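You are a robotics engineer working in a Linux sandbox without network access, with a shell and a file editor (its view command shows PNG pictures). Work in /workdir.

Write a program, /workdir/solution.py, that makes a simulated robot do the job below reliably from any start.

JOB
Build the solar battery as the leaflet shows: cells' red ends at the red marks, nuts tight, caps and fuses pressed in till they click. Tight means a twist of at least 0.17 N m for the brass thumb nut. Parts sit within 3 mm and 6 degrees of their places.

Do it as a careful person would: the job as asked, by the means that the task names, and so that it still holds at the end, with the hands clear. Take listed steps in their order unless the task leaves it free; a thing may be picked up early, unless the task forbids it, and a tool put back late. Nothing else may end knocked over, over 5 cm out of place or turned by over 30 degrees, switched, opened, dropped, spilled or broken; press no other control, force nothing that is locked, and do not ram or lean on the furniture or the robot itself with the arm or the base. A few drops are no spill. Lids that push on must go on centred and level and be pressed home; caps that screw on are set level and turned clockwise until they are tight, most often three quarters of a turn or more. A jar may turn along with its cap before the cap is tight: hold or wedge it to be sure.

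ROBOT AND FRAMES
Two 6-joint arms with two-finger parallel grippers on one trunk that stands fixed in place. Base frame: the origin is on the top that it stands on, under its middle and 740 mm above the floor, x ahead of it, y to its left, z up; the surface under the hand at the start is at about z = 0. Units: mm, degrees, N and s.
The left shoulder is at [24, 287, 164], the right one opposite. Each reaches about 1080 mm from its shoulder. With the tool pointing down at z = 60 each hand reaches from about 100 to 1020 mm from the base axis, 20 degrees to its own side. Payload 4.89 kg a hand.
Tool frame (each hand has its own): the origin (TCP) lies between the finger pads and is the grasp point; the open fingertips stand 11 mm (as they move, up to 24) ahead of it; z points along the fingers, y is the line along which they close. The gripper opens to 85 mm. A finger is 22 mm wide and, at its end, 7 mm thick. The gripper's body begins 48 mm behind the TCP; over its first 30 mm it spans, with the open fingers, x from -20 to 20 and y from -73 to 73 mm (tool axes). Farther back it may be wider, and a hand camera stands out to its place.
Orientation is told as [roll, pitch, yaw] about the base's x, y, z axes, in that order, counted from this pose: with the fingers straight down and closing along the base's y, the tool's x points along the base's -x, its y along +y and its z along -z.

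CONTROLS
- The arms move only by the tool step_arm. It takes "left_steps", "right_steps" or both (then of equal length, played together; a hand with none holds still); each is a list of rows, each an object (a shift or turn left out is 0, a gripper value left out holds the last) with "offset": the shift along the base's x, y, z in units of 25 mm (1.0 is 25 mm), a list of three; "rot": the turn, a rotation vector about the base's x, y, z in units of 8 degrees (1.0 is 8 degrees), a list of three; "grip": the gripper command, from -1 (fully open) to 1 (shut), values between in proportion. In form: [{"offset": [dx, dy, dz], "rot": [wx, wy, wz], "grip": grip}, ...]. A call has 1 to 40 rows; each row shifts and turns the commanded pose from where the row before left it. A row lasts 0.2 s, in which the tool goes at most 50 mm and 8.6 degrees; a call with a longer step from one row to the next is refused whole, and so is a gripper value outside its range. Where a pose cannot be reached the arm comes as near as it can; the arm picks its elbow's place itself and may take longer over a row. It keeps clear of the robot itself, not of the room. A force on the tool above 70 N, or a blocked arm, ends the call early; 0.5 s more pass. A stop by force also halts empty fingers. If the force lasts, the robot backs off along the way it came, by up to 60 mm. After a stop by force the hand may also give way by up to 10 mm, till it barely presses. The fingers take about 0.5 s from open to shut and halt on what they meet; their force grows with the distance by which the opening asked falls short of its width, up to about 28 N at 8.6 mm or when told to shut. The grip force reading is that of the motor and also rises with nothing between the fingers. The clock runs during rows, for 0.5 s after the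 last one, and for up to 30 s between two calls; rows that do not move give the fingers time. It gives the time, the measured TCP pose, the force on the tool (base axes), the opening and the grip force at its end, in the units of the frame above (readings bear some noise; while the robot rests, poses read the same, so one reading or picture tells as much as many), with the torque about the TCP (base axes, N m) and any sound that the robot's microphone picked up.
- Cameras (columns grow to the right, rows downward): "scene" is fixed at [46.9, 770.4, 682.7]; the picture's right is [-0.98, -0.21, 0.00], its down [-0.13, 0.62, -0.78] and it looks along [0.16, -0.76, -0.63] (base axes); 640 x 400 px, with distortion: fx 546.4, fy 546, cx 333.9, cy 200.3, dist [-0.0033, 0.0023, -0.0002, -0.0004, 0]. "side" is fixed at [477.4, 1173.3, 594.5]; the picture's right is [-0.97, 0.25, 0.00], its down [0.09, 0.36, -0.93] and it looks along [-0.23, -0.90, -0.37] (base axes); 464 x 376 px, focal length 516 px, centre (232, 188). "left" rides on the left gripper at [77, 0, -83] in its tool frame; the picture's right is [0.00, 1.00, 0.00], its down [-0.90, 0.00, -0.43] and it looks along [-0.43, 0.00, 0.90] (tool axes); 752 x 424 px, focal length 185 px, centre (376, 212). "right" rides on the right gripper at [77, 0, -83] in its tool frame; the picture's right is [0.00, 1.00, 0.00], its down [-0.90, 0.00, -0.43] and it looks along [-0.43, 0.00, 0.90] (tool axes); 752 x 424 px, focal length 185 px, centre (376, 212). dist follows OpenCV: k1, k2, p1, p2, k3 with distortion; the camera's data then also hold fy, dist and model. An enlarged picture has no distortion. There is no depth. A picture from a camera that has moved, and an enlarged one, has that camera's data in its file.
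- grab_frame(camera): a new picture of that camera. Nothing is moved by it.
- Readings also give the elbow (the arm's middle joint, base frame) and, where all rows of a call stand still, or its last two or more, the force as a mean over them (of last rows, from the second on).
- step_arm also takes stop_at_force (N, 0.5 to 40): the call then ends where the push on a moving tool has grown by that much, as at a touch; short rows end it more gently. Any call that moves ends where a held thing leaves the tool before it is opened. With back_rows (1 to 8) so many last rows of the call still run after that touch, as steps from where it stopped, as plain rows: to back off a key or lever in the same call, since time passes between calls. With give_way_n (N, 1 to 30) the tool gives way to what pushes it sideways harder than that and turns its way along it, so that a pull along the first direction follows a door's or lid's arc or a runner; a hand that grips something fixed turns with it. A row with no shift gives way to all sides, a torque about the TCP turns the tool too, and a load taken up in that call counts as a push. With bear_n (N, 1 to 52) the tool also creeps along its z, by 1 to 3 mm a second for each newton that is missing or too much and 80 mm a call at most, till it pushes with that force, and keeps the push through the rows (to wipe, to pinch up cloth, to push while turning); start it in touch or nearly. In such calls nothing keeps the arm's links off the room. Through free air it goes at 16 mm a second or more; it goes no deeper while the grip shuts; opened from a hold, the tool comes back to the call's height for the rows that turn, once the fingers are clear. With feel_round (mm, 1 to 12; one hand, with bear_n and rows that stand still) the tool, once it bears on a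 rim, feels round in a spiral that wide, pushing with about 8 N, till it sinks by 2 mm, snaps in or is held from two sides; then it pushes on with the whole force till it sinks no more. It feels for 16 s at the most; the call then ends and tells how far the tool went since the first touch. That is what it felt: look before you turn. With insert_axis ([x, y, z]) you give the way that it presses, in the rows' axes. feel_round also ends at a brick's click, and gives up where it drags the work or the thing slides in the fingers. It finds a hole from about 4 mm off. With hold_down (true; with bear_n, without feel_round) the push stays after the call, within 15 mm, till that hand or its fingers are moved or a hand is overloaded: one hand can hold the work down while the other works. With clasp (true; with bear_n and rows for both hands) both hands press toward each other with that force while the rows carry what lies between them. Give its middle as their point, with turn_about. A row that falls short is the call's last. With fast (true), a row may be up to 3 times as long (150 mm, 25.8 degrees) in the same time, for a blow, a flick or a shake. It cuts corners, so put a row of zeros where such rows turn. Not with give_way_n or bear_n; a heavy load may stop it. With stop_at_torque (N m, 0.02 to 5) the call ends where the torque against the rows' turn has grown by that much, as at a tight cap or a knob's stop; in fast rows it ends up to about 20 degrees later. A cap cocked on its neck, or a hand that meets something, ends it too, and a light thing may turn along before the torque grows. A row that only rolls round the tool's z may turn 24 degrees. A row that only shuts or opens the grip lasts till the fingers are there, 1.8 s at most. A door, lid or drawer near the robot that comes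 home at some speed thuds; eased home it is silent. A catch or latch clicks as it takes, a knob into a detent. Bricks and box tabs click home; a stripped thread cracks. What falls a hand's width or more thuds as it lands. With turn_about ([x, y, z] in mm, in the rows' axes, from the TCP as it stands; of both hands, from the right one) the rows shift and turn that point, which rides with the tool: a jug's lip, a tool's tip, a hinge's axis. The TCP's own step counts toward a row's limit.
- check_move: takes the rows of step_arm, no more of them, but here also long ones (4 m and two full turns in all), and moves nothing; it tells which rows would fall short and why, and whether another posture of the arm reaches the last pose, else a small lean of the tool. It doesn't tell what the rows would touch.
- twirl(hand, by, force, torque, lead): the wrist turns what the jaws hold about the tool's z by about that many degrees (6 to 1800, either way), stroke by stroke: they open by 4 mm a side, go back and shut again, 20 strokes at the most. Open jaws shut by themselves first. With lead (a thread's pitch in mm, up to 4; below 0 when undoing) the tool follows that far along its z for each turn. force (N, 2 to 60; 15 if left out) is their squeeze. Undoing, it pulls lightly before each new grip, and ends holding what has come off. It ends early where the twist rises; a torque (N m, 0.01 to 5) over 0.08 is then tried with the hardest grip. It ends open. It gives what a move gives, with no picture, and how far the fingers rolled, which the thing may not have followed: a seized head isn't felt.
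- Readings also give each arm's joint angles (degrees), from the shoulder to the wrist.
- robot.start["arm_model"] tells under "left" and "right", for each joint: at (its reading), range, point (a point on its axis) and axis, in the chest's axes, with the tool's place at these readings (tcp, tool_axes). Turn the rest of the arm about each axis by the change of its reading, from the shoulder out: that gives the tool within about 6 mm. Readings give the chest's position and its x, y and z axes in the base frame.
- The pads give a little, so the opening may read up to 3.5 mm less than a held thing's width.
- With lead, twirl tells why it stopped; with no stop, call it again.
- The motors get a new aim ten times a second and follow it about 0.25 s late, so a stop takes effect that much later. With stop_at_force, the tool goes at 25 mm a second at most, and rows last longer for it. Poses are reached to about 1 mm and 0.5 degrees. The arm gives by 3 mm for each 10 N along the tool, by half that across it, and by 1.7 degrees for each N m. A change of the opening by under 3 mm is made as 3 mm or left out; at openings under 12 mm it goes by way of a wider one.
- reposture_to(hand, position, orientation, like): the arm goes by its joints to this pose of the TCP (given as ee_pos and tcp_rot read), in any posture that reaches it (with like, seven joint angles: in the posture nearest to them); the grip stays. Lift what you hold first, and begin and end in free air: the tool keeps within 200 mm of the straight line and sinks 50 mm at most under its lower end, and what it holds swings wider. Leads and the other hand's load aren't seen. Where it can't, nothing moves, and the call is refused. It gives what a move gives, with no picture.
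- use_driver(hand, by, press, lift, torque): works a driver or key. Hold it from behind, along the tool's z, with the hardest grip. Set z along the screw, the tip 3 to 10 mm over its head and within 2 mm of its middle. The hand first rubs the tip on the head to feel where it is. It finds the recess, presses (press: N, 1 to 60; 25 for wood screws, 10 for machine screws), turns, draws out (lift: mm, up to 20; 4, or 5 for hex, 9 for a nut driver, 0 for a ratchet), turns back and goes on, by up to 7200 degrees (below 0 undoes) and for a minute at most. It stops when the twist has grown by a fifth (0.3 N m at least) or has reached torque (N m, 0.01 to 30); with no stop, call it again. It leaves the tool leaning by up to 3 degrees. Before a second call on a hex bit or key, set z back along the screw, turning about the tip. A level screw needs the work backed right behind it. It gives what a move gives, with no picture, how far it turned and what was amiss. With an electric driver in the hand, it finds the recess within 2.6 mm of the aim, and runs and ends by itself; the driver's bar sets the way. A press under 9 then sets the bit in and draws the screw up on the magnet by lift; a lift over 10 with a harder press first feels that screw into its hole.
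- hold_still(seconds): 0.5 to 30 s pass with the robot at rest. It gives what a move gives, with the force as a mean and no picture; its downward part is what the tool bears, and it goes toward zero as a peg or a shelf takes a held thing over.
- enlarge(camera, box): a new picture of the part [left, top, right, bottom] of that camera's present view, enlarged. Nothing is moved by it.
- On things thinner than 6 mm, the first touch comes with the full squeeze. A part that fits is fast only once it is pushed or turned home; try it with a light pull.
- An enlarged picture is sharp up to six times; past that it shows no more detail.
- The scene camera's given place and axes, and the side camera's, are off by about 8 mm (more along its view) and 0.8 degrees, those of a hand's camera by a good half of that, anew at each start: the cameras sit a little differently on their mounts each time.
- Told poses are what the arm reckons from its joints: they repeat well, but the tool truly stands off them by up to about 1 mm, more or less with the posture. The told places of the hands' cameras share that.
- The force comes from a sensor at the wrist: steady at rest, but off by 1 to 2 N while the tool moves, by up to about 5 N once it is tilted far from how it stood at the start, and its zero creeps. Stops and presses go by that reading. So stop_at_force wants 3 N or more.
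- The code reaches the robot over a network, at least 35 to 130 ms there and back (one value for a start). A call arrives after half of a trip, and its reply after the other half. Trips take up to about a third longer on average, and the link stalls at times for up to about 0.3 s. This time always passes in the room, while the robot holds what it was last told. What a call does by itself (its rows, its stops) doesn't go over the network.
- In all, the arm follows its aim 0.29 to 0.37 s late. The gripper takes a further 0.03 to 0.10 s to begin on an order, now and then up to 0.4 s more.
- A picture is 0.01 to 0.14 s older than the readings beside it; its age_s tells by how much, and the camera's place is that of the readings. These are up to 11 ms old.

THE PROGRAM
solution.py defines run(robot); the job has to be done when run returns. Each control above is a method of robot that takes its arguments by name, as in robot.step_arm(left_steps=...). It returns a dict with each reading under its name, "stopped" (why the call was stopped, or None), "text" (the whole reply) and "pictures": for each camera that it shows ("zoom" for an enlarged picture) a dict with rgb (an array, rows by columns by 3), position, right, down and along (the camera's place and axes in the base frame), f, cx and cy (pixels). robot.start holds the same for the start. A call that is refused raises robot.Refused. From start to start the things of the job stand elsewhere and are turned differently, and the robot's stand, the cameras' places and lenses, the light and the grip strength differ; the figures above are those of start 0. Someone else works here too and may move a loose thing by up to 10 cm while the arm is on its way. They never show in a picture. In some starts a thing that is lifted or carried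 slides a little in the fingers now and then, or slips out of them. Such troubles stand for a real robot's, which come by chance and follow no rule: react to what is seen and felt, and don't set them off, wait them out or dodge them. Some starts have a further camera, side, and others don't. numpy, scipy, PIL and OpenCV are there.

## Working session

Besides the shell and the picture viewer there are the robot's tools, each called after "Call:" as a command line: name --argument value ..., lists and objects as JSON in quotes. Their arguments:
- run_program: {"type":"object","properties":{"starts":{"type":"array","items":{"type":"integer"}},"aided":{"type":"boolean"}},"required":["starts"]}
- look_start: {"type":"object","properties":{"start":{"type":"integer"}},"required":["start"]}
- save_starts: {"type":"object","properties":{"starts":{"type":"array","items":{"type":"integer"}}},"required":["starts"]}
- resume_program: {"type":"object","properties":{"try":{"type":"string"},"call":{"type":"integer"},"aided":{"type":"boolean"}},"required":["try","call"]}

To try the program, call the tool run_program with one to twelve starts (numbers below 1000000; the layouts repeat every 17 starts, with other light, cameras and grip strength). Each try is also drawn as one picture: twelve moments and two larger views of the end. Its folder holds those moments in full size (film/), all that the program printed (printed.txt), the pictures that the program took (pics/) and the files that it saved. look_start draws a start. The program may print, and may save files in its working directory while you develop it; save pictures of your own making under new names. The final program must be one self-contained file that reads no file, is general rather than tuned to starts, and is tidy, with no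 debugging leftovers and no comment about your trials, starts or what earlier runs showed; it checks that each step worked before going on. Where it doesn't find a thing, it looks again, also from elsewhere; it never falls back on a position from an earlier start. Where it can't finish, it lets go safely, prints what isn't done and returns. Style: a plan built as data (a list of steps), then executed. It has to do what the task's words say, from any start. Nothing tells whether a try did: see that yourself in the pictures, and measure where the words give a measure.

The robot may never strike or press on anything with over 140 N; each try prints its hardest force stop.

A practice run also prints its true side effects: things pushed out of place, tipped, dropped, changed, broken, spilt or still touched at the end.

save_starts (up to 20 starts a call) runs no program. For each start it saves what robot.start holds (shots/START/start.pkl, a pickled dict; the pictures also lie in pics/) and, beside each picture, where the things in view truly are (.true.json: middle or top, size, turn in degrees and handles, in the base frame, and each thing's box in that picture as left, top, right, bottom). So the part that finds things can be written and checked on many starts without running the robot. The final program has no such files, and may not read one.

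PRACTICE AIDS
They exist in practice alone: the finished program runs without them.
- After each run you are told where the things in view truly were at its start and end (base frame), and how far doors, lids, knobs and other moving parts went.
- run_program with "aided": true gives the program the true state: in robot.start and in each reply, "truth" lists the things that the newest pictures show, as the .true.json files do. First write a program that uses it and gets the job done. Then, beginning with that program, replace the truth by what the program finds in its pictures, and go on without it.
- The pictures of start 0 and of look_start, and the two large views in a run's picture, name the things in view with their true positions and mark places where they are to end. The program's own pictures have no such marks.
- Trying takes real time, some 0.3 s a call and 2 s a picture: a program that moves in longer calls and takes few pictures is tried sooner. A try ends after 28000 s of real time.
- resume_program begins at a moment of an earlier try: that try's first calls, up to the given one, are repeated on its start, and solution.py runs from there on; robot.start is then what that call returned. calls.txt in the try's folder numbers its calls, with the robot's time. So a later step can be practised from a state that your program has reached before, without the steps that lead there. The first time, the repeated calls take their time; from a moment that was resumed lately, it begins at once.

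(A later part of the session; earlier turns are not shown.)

```bash
cd /workdir && cat dev/src/40_room.py
```

```text
# ---------------------------------------------------------------- room to move

class Relief:
    """The height of things over a patch of the table, also when they are thickened by some margins."""

    def __init__(self, things, low, high, pitch, margins):
        self.low, self.pitch = np.array(low[:2], float), pitch
        self.shape = np.ceil((np.array(high[:2]) - self.low) / pitch).astype(int)
        heights = np.zeros(self.shape, np.float32)
        for thing in things:
            back = inverse(thing.pose)
            for solid in thing.part.solids:
                cells = self.cells(apply(thing.pose, solid.corners))
                (x0, y0), (x1, y1) = cells.min(0), cells.max(0) + 1
                if solid.half[2] > PAINT and x1 - x0 > 1 and y1 - y0 > 1:
                    places = np.moveaxis(np.mgrid[x0:x1, y0:y1, :1][..., 0], 0, -1) * pitch + [*self.low, 500]
                    drop = cast([solid], apply(back, places), np.broadcast_to(-back[:3, 2], places.shape))[0]
                    heights[x0:x1, y0:y1] = np.maximum(heights[x0:x1, y0:y1], 500 - drop)
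        sizes = [2 * round(margin / pitch) + 1 for margin in margins]
        self.levels = [cv2.dilate(heights, cv2.getStructuringElement(cv2.MORPH_ELLIPSE, (size, size))) for size in sizes]

    def cells(self, points):
        return np.clip(np.rint((points[..., :2] - self.low) / self.pitch).astype(int), 0, self.shape - 1)

    def headroom(self, points):
        """For each margin, how far the points lie above the things."""
        cells = self.cells(points)
        flat = cells[..., 0] * self.shape[1] + cells[..., 1]
        return np.array([points[..., 2] - level.ravel()[flat] for level in self.levels])


class Table:
    """What a survey shows besides the parts: where the table is bare, the trays and the leaflet."""
    PITCH = 4

    def __init__(self, views):
        self.grid = np.moveaxis(np.mgrid[0:700:self.PITCH, -1100:1300:self.PITCH, 6:7][..., 0], 0, -1).astype(float)
        self.elbow_room = self.PITCH * cv2.distanceTransform(self.seen(views, "table", (1, 1)), cv2.DIST_L2, 3)
        self.fixtures, self.back = [], 560
        for patch in self.patches(self.seen(views, "wood", (5, 5)), 8000):
            (x, y), (length, width), angle = cv2.minAreaRect(patch.astype(np.float32))
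            rims = [box("any", (5, width + 2, 10.5), side * (length - 3) / 2) for side in (-1, 1)]
            rims += [box("any", (length + 2, 5, 10.5), 0, side * (width - 3) / 2) for side in (-1, 1)]
            self.fixtures.append(Thing(Part("tray", [box("any", (length, width, 6))] + rims), shift(x, y) @ turn(Z, angle)))
        strips = self.patches(self.seen(views, "paper", (1, 70)) * (self.grid[..., 0] > 450), 1000)
        for patch in sorted(strips, key=lambda strip: strip[:, 0].min())[:1]:
            self.back = patch[:, 0].min()
            sheet = Part("leaflet", [box("any", (300, np.ptp(patch[:, 1]) + 20, 8), 150, 0, -4)])
            self.fixtures.append(Thing(sheet, shift(self.back, (patch[:, 1].min() + patch[:, 1].max()) / 2) @ turn(Y, -50)))

    def seen(self, views, colour, least):
        """Where some view shows the colour, in patches of at least that many cells each way."""
        mask = np.uint8(np.max([view.likeness_at(self.grid, colour) > 0.5 for view in views], 0))
        mask = cv2.morphologyEx(mask, cv2.MORPH_CLOSE, np.ones((3, 3)))
        return cv2.morphologyEx(mask, cv2.MORPH_OPEN, np.ones(least))

    def patches(self, mask, least_area):
        _, labels, stats, _ = cv2.connectedComponentsWithStats(np.uint8(mask))
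        areas = stats[1:, cv2.CC_STAT_AREA] * self.PITCH ** 2
        return [self.grid[labels == index + 1][:, :2] for index in np.argsort(-areas) if areas[index] > least_area]

    def free_spots(self, thing, others, goal):
        """Places, some way apart, where the thing would have the bare table to itself, each with a cost."""
        spots, room = self.grid[::5, ::5].reshape(-1, 3) * [1, 1, 0], self.elbow_room[::5, ::5].ravel()
        for other in others:
            local = apply(inverse(other.pose), spots + other.centre * Z) - other.part.centre
            apart = norm(np.maximum(abs(local) - np.ptp(other.part.corners, axis=0) / 2, 0))
            room = np.minimum(room, apart - 0.4 * other.corners[:, 2].max())
        room, away = room - thing.part.radius, norm(spots - thing.centre)
        usable = (spots[:, 0] > 100) & (spots[:, 0] < self.back - 20) & (room > 15) & (away > 50)
        costs = np.maximum(50 - room, 0) / 25 + away / 800 + norm(spots - goal) / 250
        chosen = []
        for index in np.flatnonzero(usable)[np.argsort(costs[usable])]:
            if len(chosen) < 10 and all(norm(spots[index] - place) > 90 for place, _ in chosen):
                chosen.append((spots[index], costs[index]))
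        return chosen


class Room:
    """Where the arms may go: clear of themselves, the walls and the fixed cameras. While one works, the other stands aside."""
    STANDS = ((65, 380), (95, 300), (45, 330), (30, 400), (15, 400), (0, 400), (-15, 400))
    UNDER_SHOULDER = ((150, 165, 195, 225), (70, 88, 112, 999))

    def __init__(self, robot, arms):
        self.arms = arms
        self.cameras = np.array([picture["position"] for name, picture in robot.start["pictures"].items()
                                 if name in ("scene", "side")])
        self.sides = (min(arms[1].pose[1, 3] - 470, -520), max(arms[0].pose[1, 3] + 250, 900))
        self.stands = {}
        self.mind([])

    def mind(self, things):
        """Notes how far each arm may swing outward before its shoulder meets one of the things, and where it can stand aside."""
        points = np.vstack([0 * X] + [edge_points(thing) for thing in things])
        for arm in self.arms:
            out = (points - arm.root)[:, :2] * [1, arm.side]
            out = out[points[:, 2] > np.interp(norm(out), *self.UNDER_SHOULDER)]
            arm.most_swing = 60 + np.degrees(np.arctan2(out[:, 1], out[:, 0])).min(initial=180)
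            stands = np.array([shift(*arm.root[:2]) @ turn(Z, arm.side * swing) @ shift(reach, -arm.side * arm.wrist_offset, 270)
                               @ turn(Z, -arm.side * swing / 2) @ TOOL_DOWN for swing, reach in self.STANDS])
            free = arm.posture(stands)[2] & (self.leeway(arm, arm.balls(stands)) >= 5)
            self.stands[arm] = stands[free][:3] if free.any() else stands[-1:]

    def other(self, arm):
        return self.arms[arm is self.arms[0]]

    def leeway(self, arm, balls):
        """For each pose, how far the arm is from coming too near itself or the room."""
        limb, radii = balls[:, LIMB], BALL_RADII[LIMB]
        return np.min([gaps(balls, balls, HAND, TRUNK) - 20,
                       (limb[..., 1] - radii).min(1) - self.sides[0], self.sides[1] - (limb[..., 1] + radii).max(1),
                       730 - (limb[..., 0] + radii).max(1),
                       (norm(limb[..., :2] - [-40, 0]) - radii).min(1) - 35,
                       (norm(limb[:, :, None] - self.cameras).min(2) - radii).min(1) - 70], 0)

    def passing(self, arm, balls):
        """For each stand of the other arm and each pose, how far the arm is from coming too near it."""
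        other = self.other(arm)
        return np.array([gaps(balls, stand, OUTER) - 28 for stand in other.balls(self.stands[other])])

    def strain(self, arm, tools):
        """A cost for each tool pose: small where the arm is at ease, infinite where it can't or mustn't be."""
        angles, corners, in_reach = arm.posture(tools)
        balls = arm.balls(tools)
        room = np.minimum(self.leeway(arm, balls), self.passing(arm, balls).max(0))
        cost = (np.clip(1 - room / 30, 0, 1) + np.clip(3 - room / 2, 0, 3) + np.clip(abs(angles[:, 3]) - 140, 0, 30) / 60
                + np.clip(norm(corners[:, -1] - arm.root) - 680, 0, 200) / 150)
        for tool, penalty in arm.shunned:
            along = (norm(tools[:, :3, 3] - tool[:3, 3]) < 20) & (angle_between(tools[:, :3, 2], tool[:3, 2]) < 10)
            cost += np.where(along, np.where(angle_between(tools[:, :3, 0], tool[:3, 0]) < 25, penalty, min(penalty / 5, 2)), 0)
        return np.where(in_reach & (room > 0), cost, np.inf)

    def way(self, arm, start, end):
        """Poses that lead from start to end, if need be by a bow round the arm's own column or away from the wall."""
        direct = arm.path(start, end)
        middle = direct[len(direct) // 2 - 1]
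        outward = unit((middle[:3, 3] - arm.root) * [1, 1, 0])
        vias = [shift(*bow * outward) @ middle for bow in (0, -60, 60, -130, 130, -220)]
        ways = np.array([arm.path(start, via, 6) + arm.path(via, end, 6) for via in vias])
        return ways[np.isinf(self.strain(arm, ways.reshape(-1, 4, 4))).reshape(len(ways), -1).sum(1).argmin()]

    def stand_for(self, arm, tools):
        """The stand at which the other arm leaves the most room for these poses."""
        other = self.other(arm)
        room = np.minimum(self.passing(arm, arm.balls(np.array(tools))).min(1), 25)
        return self.stands[other][np.argmax(room + [4 * other.is_at(stand) for stand in self.stands[other]])]


# ---------------------------------------------------------------- choosing grips

def tip_height(tools, openings):
    """The height of the fingertips' lowest corner at each tool pose."""
    across, closing, along, height = np.moveaxis(tools[..., 2, :], -1, 0)
    return height + fingertip(openings) * along - 11 * abs(across) - (openings / 2 + 7) * abs(closing)


@functools.lru_cache(None)
def grips_of(part):
    """Ways to hold a part: the tool's poses in the part's frame, the widths, and costs for the poorer holds."""
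    grips = []
    for number, pinch in enumerate(part.pinches):
        faces, closing = pinch.faces, np.eye(3)[pinch.axis]
        width, area = 2 * faces.half[pinch.axis], 4 * faces.half.prod() / faces.half[pinch.axis]
        face = np.insert(list(itertools.product(np.linspace(-0.95, 0.95, 20), repeat=2)), pinch.axis, 0, 1) * faces.half
        face[:, 1] *= 0.2 if faces.round else 1
        pads = np.array(list(itertools.product((-11, 0, 11), (-width / 2 - 3, width / 2 + 3), (1, -8, -16))))
        turns = [(turn(Z, spin), np.eye(4)) for spin in range(0, 360, 15)] if faces.round else \
            [(np.eye(4), turn(Z, spin)) for spin in (0, 180)]
        pitch = 2 if faces.round or area > 500 else 1
        for slant in range(0, 360, 15):
            along = apply(turn(closing, slant), -X if pinch.axis == 2 else -Z)
            axes, extent = np.c_[np.cross(closing, along), closing, along], abs(along) @ faces.half
            offsets = np.arange(-10, 11, 2.5 * pitch) if slant % 90 else [0]
            depths = np.arange(4.5, np.clip(2 * extent - 1.9, 7, 17), pitch)
            tips = np.array([(offset, 0, depth - extent) for offset in offsets for depth in depths])
            relative = face @ axes - tips[:, None]
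            held = (relative[..., 2] < 0) & (abs(relative[..., 0]) < 11)
            hold = held.mean(1) * area
            costs = (3 * np.maximum(1 - hold / min(0.7 * area, 300), 0) + 0.3 * number + pinch.risk
                     + abs(held @ face @ axes[:, 0]) / np.maximum(held.sum(1), 1) / 8)
            points = faces.centre + (tips[:, None] + pads) @ axes.T
            free = ((part.corners - faces.centre) @ along).min() > tips[:, 2] - 48
            for solid in part.solids:
                free &= (abs(points - solid.centre) > solid.half).any(2).all(1)
            for index in np.flatnonzero(free & (hold > min(45, 0.4 * area))):
                tool = pose(faces.centre + axes @ (tips[index] - fingertip(width) * Z), axes)
                grips += [(before @ tool @ after, width, costs[index]) for before, after in turns]
    return tuple(np.array(each) for each in zip(*grips))


def edge_points(thing):
    return apply(thing.pose, np.vstack([solid_edges(solid, 999 * X, 2)[0] for solid in thing.part.solids]))


@functools.lru_cache(None)
def hand_points(opening):
    solids = gripper(opening).solids
    return np.vstack([solid_edges(solid, 999 * X, 5)[0] for solid in solids] + [gripper(opening).corners])


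def pokes(point, opening, slants):
    """Tool poses with the fingertips at a point; at a slant, it is their lower edge that is there."""
    return np.array([shift(*point) @ turn(Z, yaw) @ turn(Y, slant) @ TOOL_DOWN @ shift(11 * np.sign(slant), 0, -fingertip(opening))
                     for slant in slants for yaw in range(0, 360, 15)])


def leans(tools):
    return angle_between(tools[..., :3, 2], -Z)


@dataclass
class Carry:
    """How a thing is taken and where it goes.

    grip: the tool's pose in the thing's frame. staged: it goes to the table.
    """
    cost: float
    arm: Arm
    grip: np.ndarray
    width: float
    opening: float
    target: np.ndarray = None
    staged: bool = False

    @property
    def holds(self):
        return self.arm.width > self.width - 5


class Surroundings:
    """The things that a hand has to keep clear of, and what it costs to be among them."""
    STEEPEST = 62
    RELEASE = 5

    def __init__(self, room, things):
        self.room, self.things = room, things
        self.coarse = Relief(things, (-100, -1200), (900, 1400), 6, (45,))
        self.top = 22 + max([100] + [thing.corners[:, 2].max() for thing in things if thing.part.name != "leaflet"])

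    def close_up(self, point):
        return Relief(self.things, point - 260, point + 260, 1, (1.4, 3, 7))

    def lifted(self, tools, load=None):
        """The tool poses raised, if need be, until the hand and its load (points in the tool's frame) clear everything."""
        points = np.vstack([gripper(30).corners] + ([] if load is None else [load]))
        points = points @ np.swapaxes(tools[:, :3, :3], 1, 2) + tools[:, None, :3, 3]
        tools = tools.copy()
        tools[:, 2, 3] += np.maximum(np.maximum(self.top - points[..., 2], 10 - self.coarse.headroom(points)[0]).max(1), 0)
        return tools

    def arm_cost(self, arm, tools, load=None):
        cost = np.maximum(self.room.strain(arm, tools), self.room.strain(arm, self.lifted(tools, load)))
        wrist_room = self.coarse.headroom(arm.balls(tools)[:, WRIST])[0] - BALL_RADII[WRIST]
        return np.where((wrist_room.min(1) > 0) & (leans(tools) < self.STEEPEST), cost + np.interp(leans(tools), (0, 45, 60), (0, 1.8, 4)), np.inf)

    @staticmethod
    def hand_cost(relief, tools, openings):
        points = np.vstack([hand_points(round(opening)) for opening in openings])
        touches = np.hstack([relief.headroom(points @ np.swapaxes(some[:, :3, :3], 1, 2) + some[:, None, :3, 3]).min(-1) < 1
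                             for some in np.array_split(tools, 1 + len(tools) // 100)])
        return np.where(touches[0], np.inf, 0.9 * touches[1] + 0.4 * touches[2])

    def takes(self, thing, arms, grips, widths, costs):
        """Ways to take the thing with these grips, the cheapest first."""
        tools, floor = thing.pose @ grips, np.clip(thing.corners[:, 2].min(), 0, 6)
        usable = np.flatnonzero((leans(tools) < self.STEEPEST) & (abs(tools[:, 2, 1]) < 0.35)
                                & (tip_height(tools, widths) > floor + 1) & (widths < 80))
        relief = self.close_up(thing.centre)
        found = []
        for width in set(widths[usable]):
            some = usable[widths[usable] == width]
            by_arm = [self.arm_cost(arm, tools[some]) + costs[some] + 0.1 * abs(tools[some, 2, 1]) * 57 for arm in arms]
            worth_it = np.argsort(np.min(by_arm, 0))[:min(600, np.isfinite(np.min(by_arm, 0)).sum())]
            if not len(worth_it):
                continue
            openings = [min(width + extra, 85) for extra in (16, 8)]
            by_opening = np.array([self.hand_cost(relief, tools[some[worth_it]], (width, opening)) + extra_cost
                                   for opening, extra_cost in zip(openings, (0, 0.5))])
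            for arm, arm_costs in zip(arms, by_arm):
                found += [Carry(cost, arm, grips[index], width, openings[choice]) for cost, index, choice
                          in zip(arm_costs[worth_it] + by_opening.min(0), some[worth_it], by_opening.argmin(0))
                          if np.isfinite(cost)]
        return sorted(found, key=lambda carry: carry.cost)

    def with_target(self, part, carry, targets, relief, extra=0.0):
        """The carry with the cheapest of the targets."""
        tools = targets @ carry.grip
        costs = self.arm_cost(carry.arm, tools, apply(inverse(carry.grip), part.corners)) + extra
        costs = costs + abs(carry.arm.posture(tools)[0][:, 3]) / 900
        near = np.argsort(costs)[:24]
        costs = costs[near] + self.hand_cost(relief, tools[near], (carry.width + self.RELEASE,))
        return dataclasses.replace(carry, cost=carry.cost + costs.min(), target=targets[near[costs.argmin()]])

    def to_seat(self, thing, seat, arms):
        """The cheapest way to carry the thing straight to its seat, or None."""
        targets, relief = seat @ turns_of(thing.part), self.close_up(seat[:3, 3])
        grips, widths, costs = grips_of(thing.part)
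        suit = (leans(grips) < self.STEEPEST) & (abs(grips[:, 2, 1]) < 0.1) & (tip_height(grips, widths) > 1)
        takes = self.takes(thing, arms, grips[suit], widths[suit], costs[suit])
        best = None
        for arm in arms:
            for carry in [each for each in takes if each.arm is arm][:40]:
                if best is None or carry.cost < best.cost - 0.15:
                    carry = self.with_target(thing.part, carry, targets, relief)
                    best = carry if carry.cost < (best.cost if best else np.inf) else best
        return best

    def to_open(self, thing):
        """How to drag a thing by its top to where it can be gripped: the arm, its pose on the thing and the shift; or None."""
        relief, outline = self.close_up(thing.centre), edge_points(thing)
        clearance = cv2.distanceTransform(np.uint8(relief.levels[0] < max(outline[:, 2].min(), 0) + 3), cv2.DIST_L2, 3)
        ends = []
        for heading in range(0, 360, 15):
            track = np.outer(np.arange(0, 151, 5), apply(turn(Z, heading), X))
            room = clearance[tuple(np.moveaxis(relief.cells(outline + track[:, None]), -1, 0))]
            free = np.logical_and.accumulate(np.diff((room == 0).sum(1), prepend=len(outline)) <= 0)
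            ends += [(min(room[index].min(), 30) - index / 2, track[index]) for index in np.flatnonzero(free)[4:]]
        moves = []
        for _, move in sorted(ends, key=lambda end: -end[0]):
            if len(moves) < 8 and all(norm(move - other) > 25 for other in moves):
                moves.append(move)
        top = apply(thing.pose, thing.part.pinches[0].faces.centre) * [1, 1, 0] + outline[:, 2].max() * Z
        tools = pokes(top, 0, (0, -15, 15, -30, 30, -45, 45))
        options = [(np.inf, None)]
        for move in moves:
            onward = self.takes(Thing(thing.part, shift(*move) @ thing.pose), self.room.arms, *grips_of(thing.part))
            hand = np.max([self.hand_cost(relief, shift(*share * move) @ tools, (0,)) for share in (0, 0.3, 0.65, 1)], 0)
            extra = (onward[0].cost if onward else 15) + norm(move) / 100
            for arm in self.room.arms:
                costs = hand + np.maximum(self.arm_cost(arm, tools), self.arm_cost(arm, shift(*move) @ tools))
                options.append((costs.min() + extra, (arm, tools[costs.argmin()], move)))
        return min(options, key=lambda option: option[0])[1]

    def awkwardness(self, frames):
        """For poses of a thing on the table, what it would cost to take it from the side of its top."""
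        top = frames[0, :3, 2] * [1, 1, 0]
        lean = shift(z=25) @ turn(np.cross(Z, top), 45) @ turn(Z, np.degrees(np.arctan2(top[1], top[0])))
        tools = frames @ pose(rotation=frames[0, :3, :3].T) @ lean
        return np.min([self.arm_cost(arm, tools @ turn(Z, spin) @ TOOL_DOWN)
                       for arm in self.room.arms for spin in (0, 180)], 0).clip(0, 8)

    def to_table(self, thing, rest, spots):
        """Ways to take the thing and set it down in that pose on one of the spots, the cheapest first."""
        rests = rest @ turns_of(thing.part)

        def rest_for(grips, widths):
            """The pose that suits each grip, raised if the fingertips would else be in the table."""
            frames = rests[np.argmin(grips[:, :3, 2] @ rests[:, 2, :3].T + 2 * abs(grips[:, :3, 1] @ rests[:, 2, :3].T), -1)]
            drops = np.maximum(1.5 - tip_height(frames @ grips, widths), 0)
            frames[:, 2, 3] += drops
            return frames, drops

        grips, widths, costs = grips_of(thing.part)
        frames, drops = rest_for(grips, widths)
        suit = (leans(frames @ grips) < self.STEEPEST) & (abs((frames @ grips)[:, 2, 1]) < 0.35) & (drops < 6)
        takes = self.takes(thing, self.room.arms, grips[suit], widths[suit], (costs + drops / 3)[suit])
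        takes = [carry for arm in self.room.arms for carry in [each for each in takes if each.arm is arm][:2]]
        carries = []
        for place, extra in spots if takes else ():
            relief = Relief(self.things, place - 200, place + 200, 3, (3, 6, 12))
            places = np.array([shift(*place) @ turn(Z, spin) for spin in range(0, 360, 30)])
            extra = extra + self.awkwardness(places @ rest) / 2
            carries.append(min((self.with_target(thing.part, carry, places @ rest_for(carry.grip[None], carry.width)[0], relief, extra)
                                for carry in takes), key=lambda carry: carry.cost))
        return sorted((dataclasses.replace(carry, staged=True) for carry in carries if np.isfinite(carry.cost)),
                      key=lambda carry: carry.cost)
```

```bash
cd /workdir && cat dev/src/50_bench.py
```

```text
# ---------------------------------------------------------------- knowing where things are

class Bench:
    """The arms and all that is known of the table; moves the cameras about to keep that knowledge fresh."""
    SURVEYS = ((0, 0), (120, 15), (-120, -15), (60, 30))
    BEARINGS = (((-5, -12), (22, 12)), ((25, -15), (42, 15)))

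    def __init__(self, robot):
        self.arms = [Arm(robot, "left"), Arm(robot, "right")]
        self.room = Room(robot, self.arms)
        self.span = (self.arms[1].pose[1, 3] - 100, min(self.arms[0].pose[1, 3] + 300, 680))
        self.base, self.table, self.surveys = None, None, 0
        self.loose, self.mounted = [], {}

    @property
    def assembly(self):
        return [self.base, *self.mounted.values()] if self.base else []

    def parts(self, *without):
        return [thing for thing in self.assembly + self.loose if thing not in without]

    def surroundings(self, *without):
        return Surroundings(self.room, self.parts(*without) + (self.table.fixtures if self.table else []))

    def travel(self, arm, tool, load=None, opening=None, parking=False):
        """Takes the hand up, and then over everything to the pose or to the clear height above it."""
        around = self.surroundings(load)
        points = None if load is None else apply(inverse(arm.pose), load.corners)
        risen, above = around.lifted(np.array([arm.aim, tool]), points)
        way = around.lifted(self.room.way(arm, risen, above), points)
        if risen[2, 3] > arm.aim[2, 3] + 1:
            arm.move([risen], pace=20)
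        if not parking:
            self.make_way(arm, [*way, tool])
        if not arm.reaches([*way, tool]):
            arm.shunned.append((tool, np.inf))
            raise Trouble(f"the {arm.name} hand can't get there")
        arm.move(list(way), opening=opening, pace=30 if load else 45)

    def make_way(self, arm, tools):
        """Has the other arm stand aside for these poses of the arm."""
        other, stand = self.room.other(arm), self.room.stand_for(arm, tools)
        if not other.is_at(stand):
            self.travel(other, stand, parking=True)

    def sweep(self):
        """Pictures of the whole table; each sweep takes them from other places than the one before."""
        offset, yaw = self.SURVEYS[self.surveys % len(self.SURVEYS)]
        self.surveys += 1
        count = int(np.ceil((self.span[1] - self.span[0]) / 250)) + 1
        stations = np.clip(np.linspace(*self.span, count) + offset, *self.span)
        views = []
        for arm in self.arms:
            mine = sorted((y for y in stations if (y - np.median(stations)) * arm.side > -10), key=lambda y: -arm.side * y)
            shots = [(shift(x, y, 335) @ turn(Z, yaw) @ turn(Y, tilt) @ TOOL_DOWN, edges)
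                     for y in mine for x, tilt, edges in ((340, 10, (20, 310)), (440, 0, (270, 590)))]
            taken = []
            for tool, edges in shots:
                if np.isfinite(self.room.strain(arm, tool[None])[0]):
                    self.travel(arm, tool, opening=85)
                    taken.append(arm.picture([(x, tool[1, 3] + y, 0) for x in edges for y in (-215, 215)], 0))
            if arm.table_colour is None:
                arm.table_colour = table_colour([view.rgb for view in taken])
            views += taken
        return views

    def survey(self):
        """Finds the base and all loose parts afresh."""
        views = self.sweep()
        self.find_base(views)
        self.table = self.table or Table(views)
        for arm in self.arms[::-1]:
            if not arm.calibrated:
                self.calibrate(arm)
        self.loose = identify(FAMILIES, views, self.assembly, self.on_table)

    def on_table(self, point):
        return 40 < point[0] < self.table.back - 3 and abs(point[1] - self.base.centre[1]) < 620

    def on_base(self, thing):
        return (abs(apply(inverse(self.base.pose), thing.centre)) < BASE.corners.max(0))[:2].all()

    def find_base(self, views):
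        """Finds the base, with what is mounted on it, wherever it stands in the views."""
        solids = [dataclasses.replace(solid, colour="any", centre=apply(step.seat, solid.centre))
                  for step in self.mounted for solid in step.part.solids]
        built = Part("battery", BASE.solids + solids, BASE.spots) if solids else BASE
        groups = [[view for view in views if view.arm is arm] for arm in self.arms] + [[view] for view in views]
        found = [thing for group in groups for thing in search(built, group, [], lambda point: True, (-6, 4))]
        if not found:
            raise Trouble("the base is not to be seen")
        self.base = self.base or Thing(BASE, np.eye(4))
        self.place_base(max(found, key=standing).pose)
        self.room.mind(self.assembly)

    def place_base(self, frame):
        """Takes the base, with what is mounted on it, to stand level on the table where a fit has put its top."""
        level = shift(*apply(frame, 84 * Z)[:2]) @ turn(Z, np.degrees(np.arctan2(frame[1, 0], frame[0, 0])))
        change = level @ inverse(self.base.pose)
        for thing in self.assembly:
            thing.pose = change @ thing.pose

    def calibrate(self, arm):
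        """Looks at the base from six sides to learn how the camera sits on the hand."""
        around, plates = self.surroundings(), self.base.centre * [1, 1, 0] + 84 * Z
        tools = around.lifted(np.array([arm.viewpoint(plates, height, yaw, 8, aside) for yaw in range(0, 360, 30)
                                        for height in (150, 270) for aside in (-25, 0, 25)]))
        tools = tools[self.room.strain(arm, tools) < 0.6]
        traits = np.c_[tools[:, :3, 3] / 100, 1.5 * tools[:, :2, 0]]
        chosen = [0]
        while len(chosen) < min(6, len(tools)):
            chosen.append(norm(traits[:, None] - traits[chosen]).min(1).argmax())
        if len(chosen) > 1:
            views = []
            for tool in sorted(tools[chosen], key=lambda each: arm.posture(each[None])[0][0, 3]):
                self.travel(arm, tool)
                views.append(arm.picture(self.base.corners, 5))
            arm.calibrated = calibrate(arm, views, self.base)
            if not arm.calibrated and self.surveys < 3:
                raise Trouble("the base has been moved")

    def look(self, thing, margin, handy=None, like=None):
        """Two pictures of the thing from places that see it unhindered.

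        handy: the arm that had best take them. like: a tool pose to stay near to.
        """
        around, others = self.surroundings(), self.parts(thing)
        height = max(240 - thing.centre[2], 150, 1.7 * thing.part.radius, 1.9 * margin)
        options = []
        for arm, bearings in itertools.product(self.arms, self.BEARINGS):
            extra = 3 * (handy not in (arm, None)) + bearings[0][0] / 15
            if any(option[0] < extra + 1.5 for option in options):
                continue
            for yaw, tilt in itertools.product(range(0, 360, 30), (0, 20, -20)):
                tools = around.lifted(np.array([arm.viewpoint(thing.centre, height, yaw, *each, tilt) for each in bearings]))
                cost = self.room.strain(arm, tools).sum() + abs(tilt) / 30 + (tools[:, 2, 3].mean() - thing.centre[2]) / 100
                if np.isfinite(cost):
                    rolls = arm.posture(np.array([tools[1], arm.aim if like is None else like]))[0][:, 3]
                    cost += np.ptp(rolls) / 200 + 4 * sum(hidden(inner_points(thing), arm, tool, others) for tool in tools)
                    options.append((cost + extra, arm, tools))
        if not options:
            raise Trouble(f"no camera gets near the {thing.part.name}")
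        _, arm, tools = min(options, key=lambda option: option[0])
        views = []
        for tool in tools:
            self.travel(arm, tool, opening=85)
            views.append(arm.picture(thing.corners, margin))
        return views

    def inspect(self, thing, handy=None, like=None):
        """Looks closely at where a loose thing was seen, and round about if it has gone; gives it as it lies now."""
        families = [family for family in FAMILIES if thing.part in family]
        levels = sorted({3, max(3, round(thing.corners[:, 2].min() / 15) * 15)})
        for margin in (18, 130, 18):
            views = self.look(thing, margin, handy, like)
            self.loose = [other for other in self.loose if other is not thing]
            reach, centre = thing.part.radius + margin, thing.centre
            found = identify(families, views, self.parts(), lambda point: norm((point - centre)[:2]) < reach, levels, 12)
            unmoved = Thing(thing.part, thing.pose)
            fit([unmoved], views, self.parts(), (3, 3, 3, 4, 4, 4), (4, 2.5, 1.5, 1))
            if all(standing(unmoved) > 1.15 * standing(each) for each in found if overlap(each, unmoved)):
                found = [each for each in found if not overlap(each, unmoved)] + [unmoved]
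            found = [each for each in found if each.support > SURE + 2 / each.part.radius
                     and not any(overlap(each, other) for other in self.loose)]
            self.loose += found
            alike = [each for each in found if each.part is thing.part]
            if alike:
                thing = max(alike, key=standing)
                if margin < 100:
                    return thing
            elif margin > 100:
                break
        raise Trouble(f"the {thing.part.name} is not where it was")

    def follow_base(self, views, *others):
        """Fits the base and what is mounted on it to the views."""
        others = self.loose + [thing for thing in others if thing not in self.loose]
        before = self.base.pose
        self.place_base(before)
        found = fit(self.assembly, views, others, (3, 3, 0.4, 0.1, 0.1, 2))
        if not found:
            self.place_base(before)
        return found

    def seat(self, step):
        """The step's seat, on the studs as they really stand."""
        seat = self.base.pose @ step.seat
        studs = [(apply(self.base.pose @ other.seat, stud), apply(thing.pose, stud))
                 for other, thing in self.mounted.items() if other.part is CELL for stud in ((0, 33, 85), (0, -33, 85))]
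        studs += [(apply(self.base.pose, post),) * 2 for post in ((104, 33, 94), (-104, -33, 94))]
        studs = np.array([each for each in studs if norm((each[0] - seat[:3, 3])[:2]) < 30])
        if not len(studs):
            return seat
        drawn, real = studs[:, 0] * [1, 1, 0], studs[:, 1] * [1, 1, 0]
        twist = np.degrees(np.cross(unit(drawn[0] - drawn[-1]), unit(real[0] - real[-1])))
        return moved(seat, np.r_[np.mean(real - drawn, 0), twist])
```

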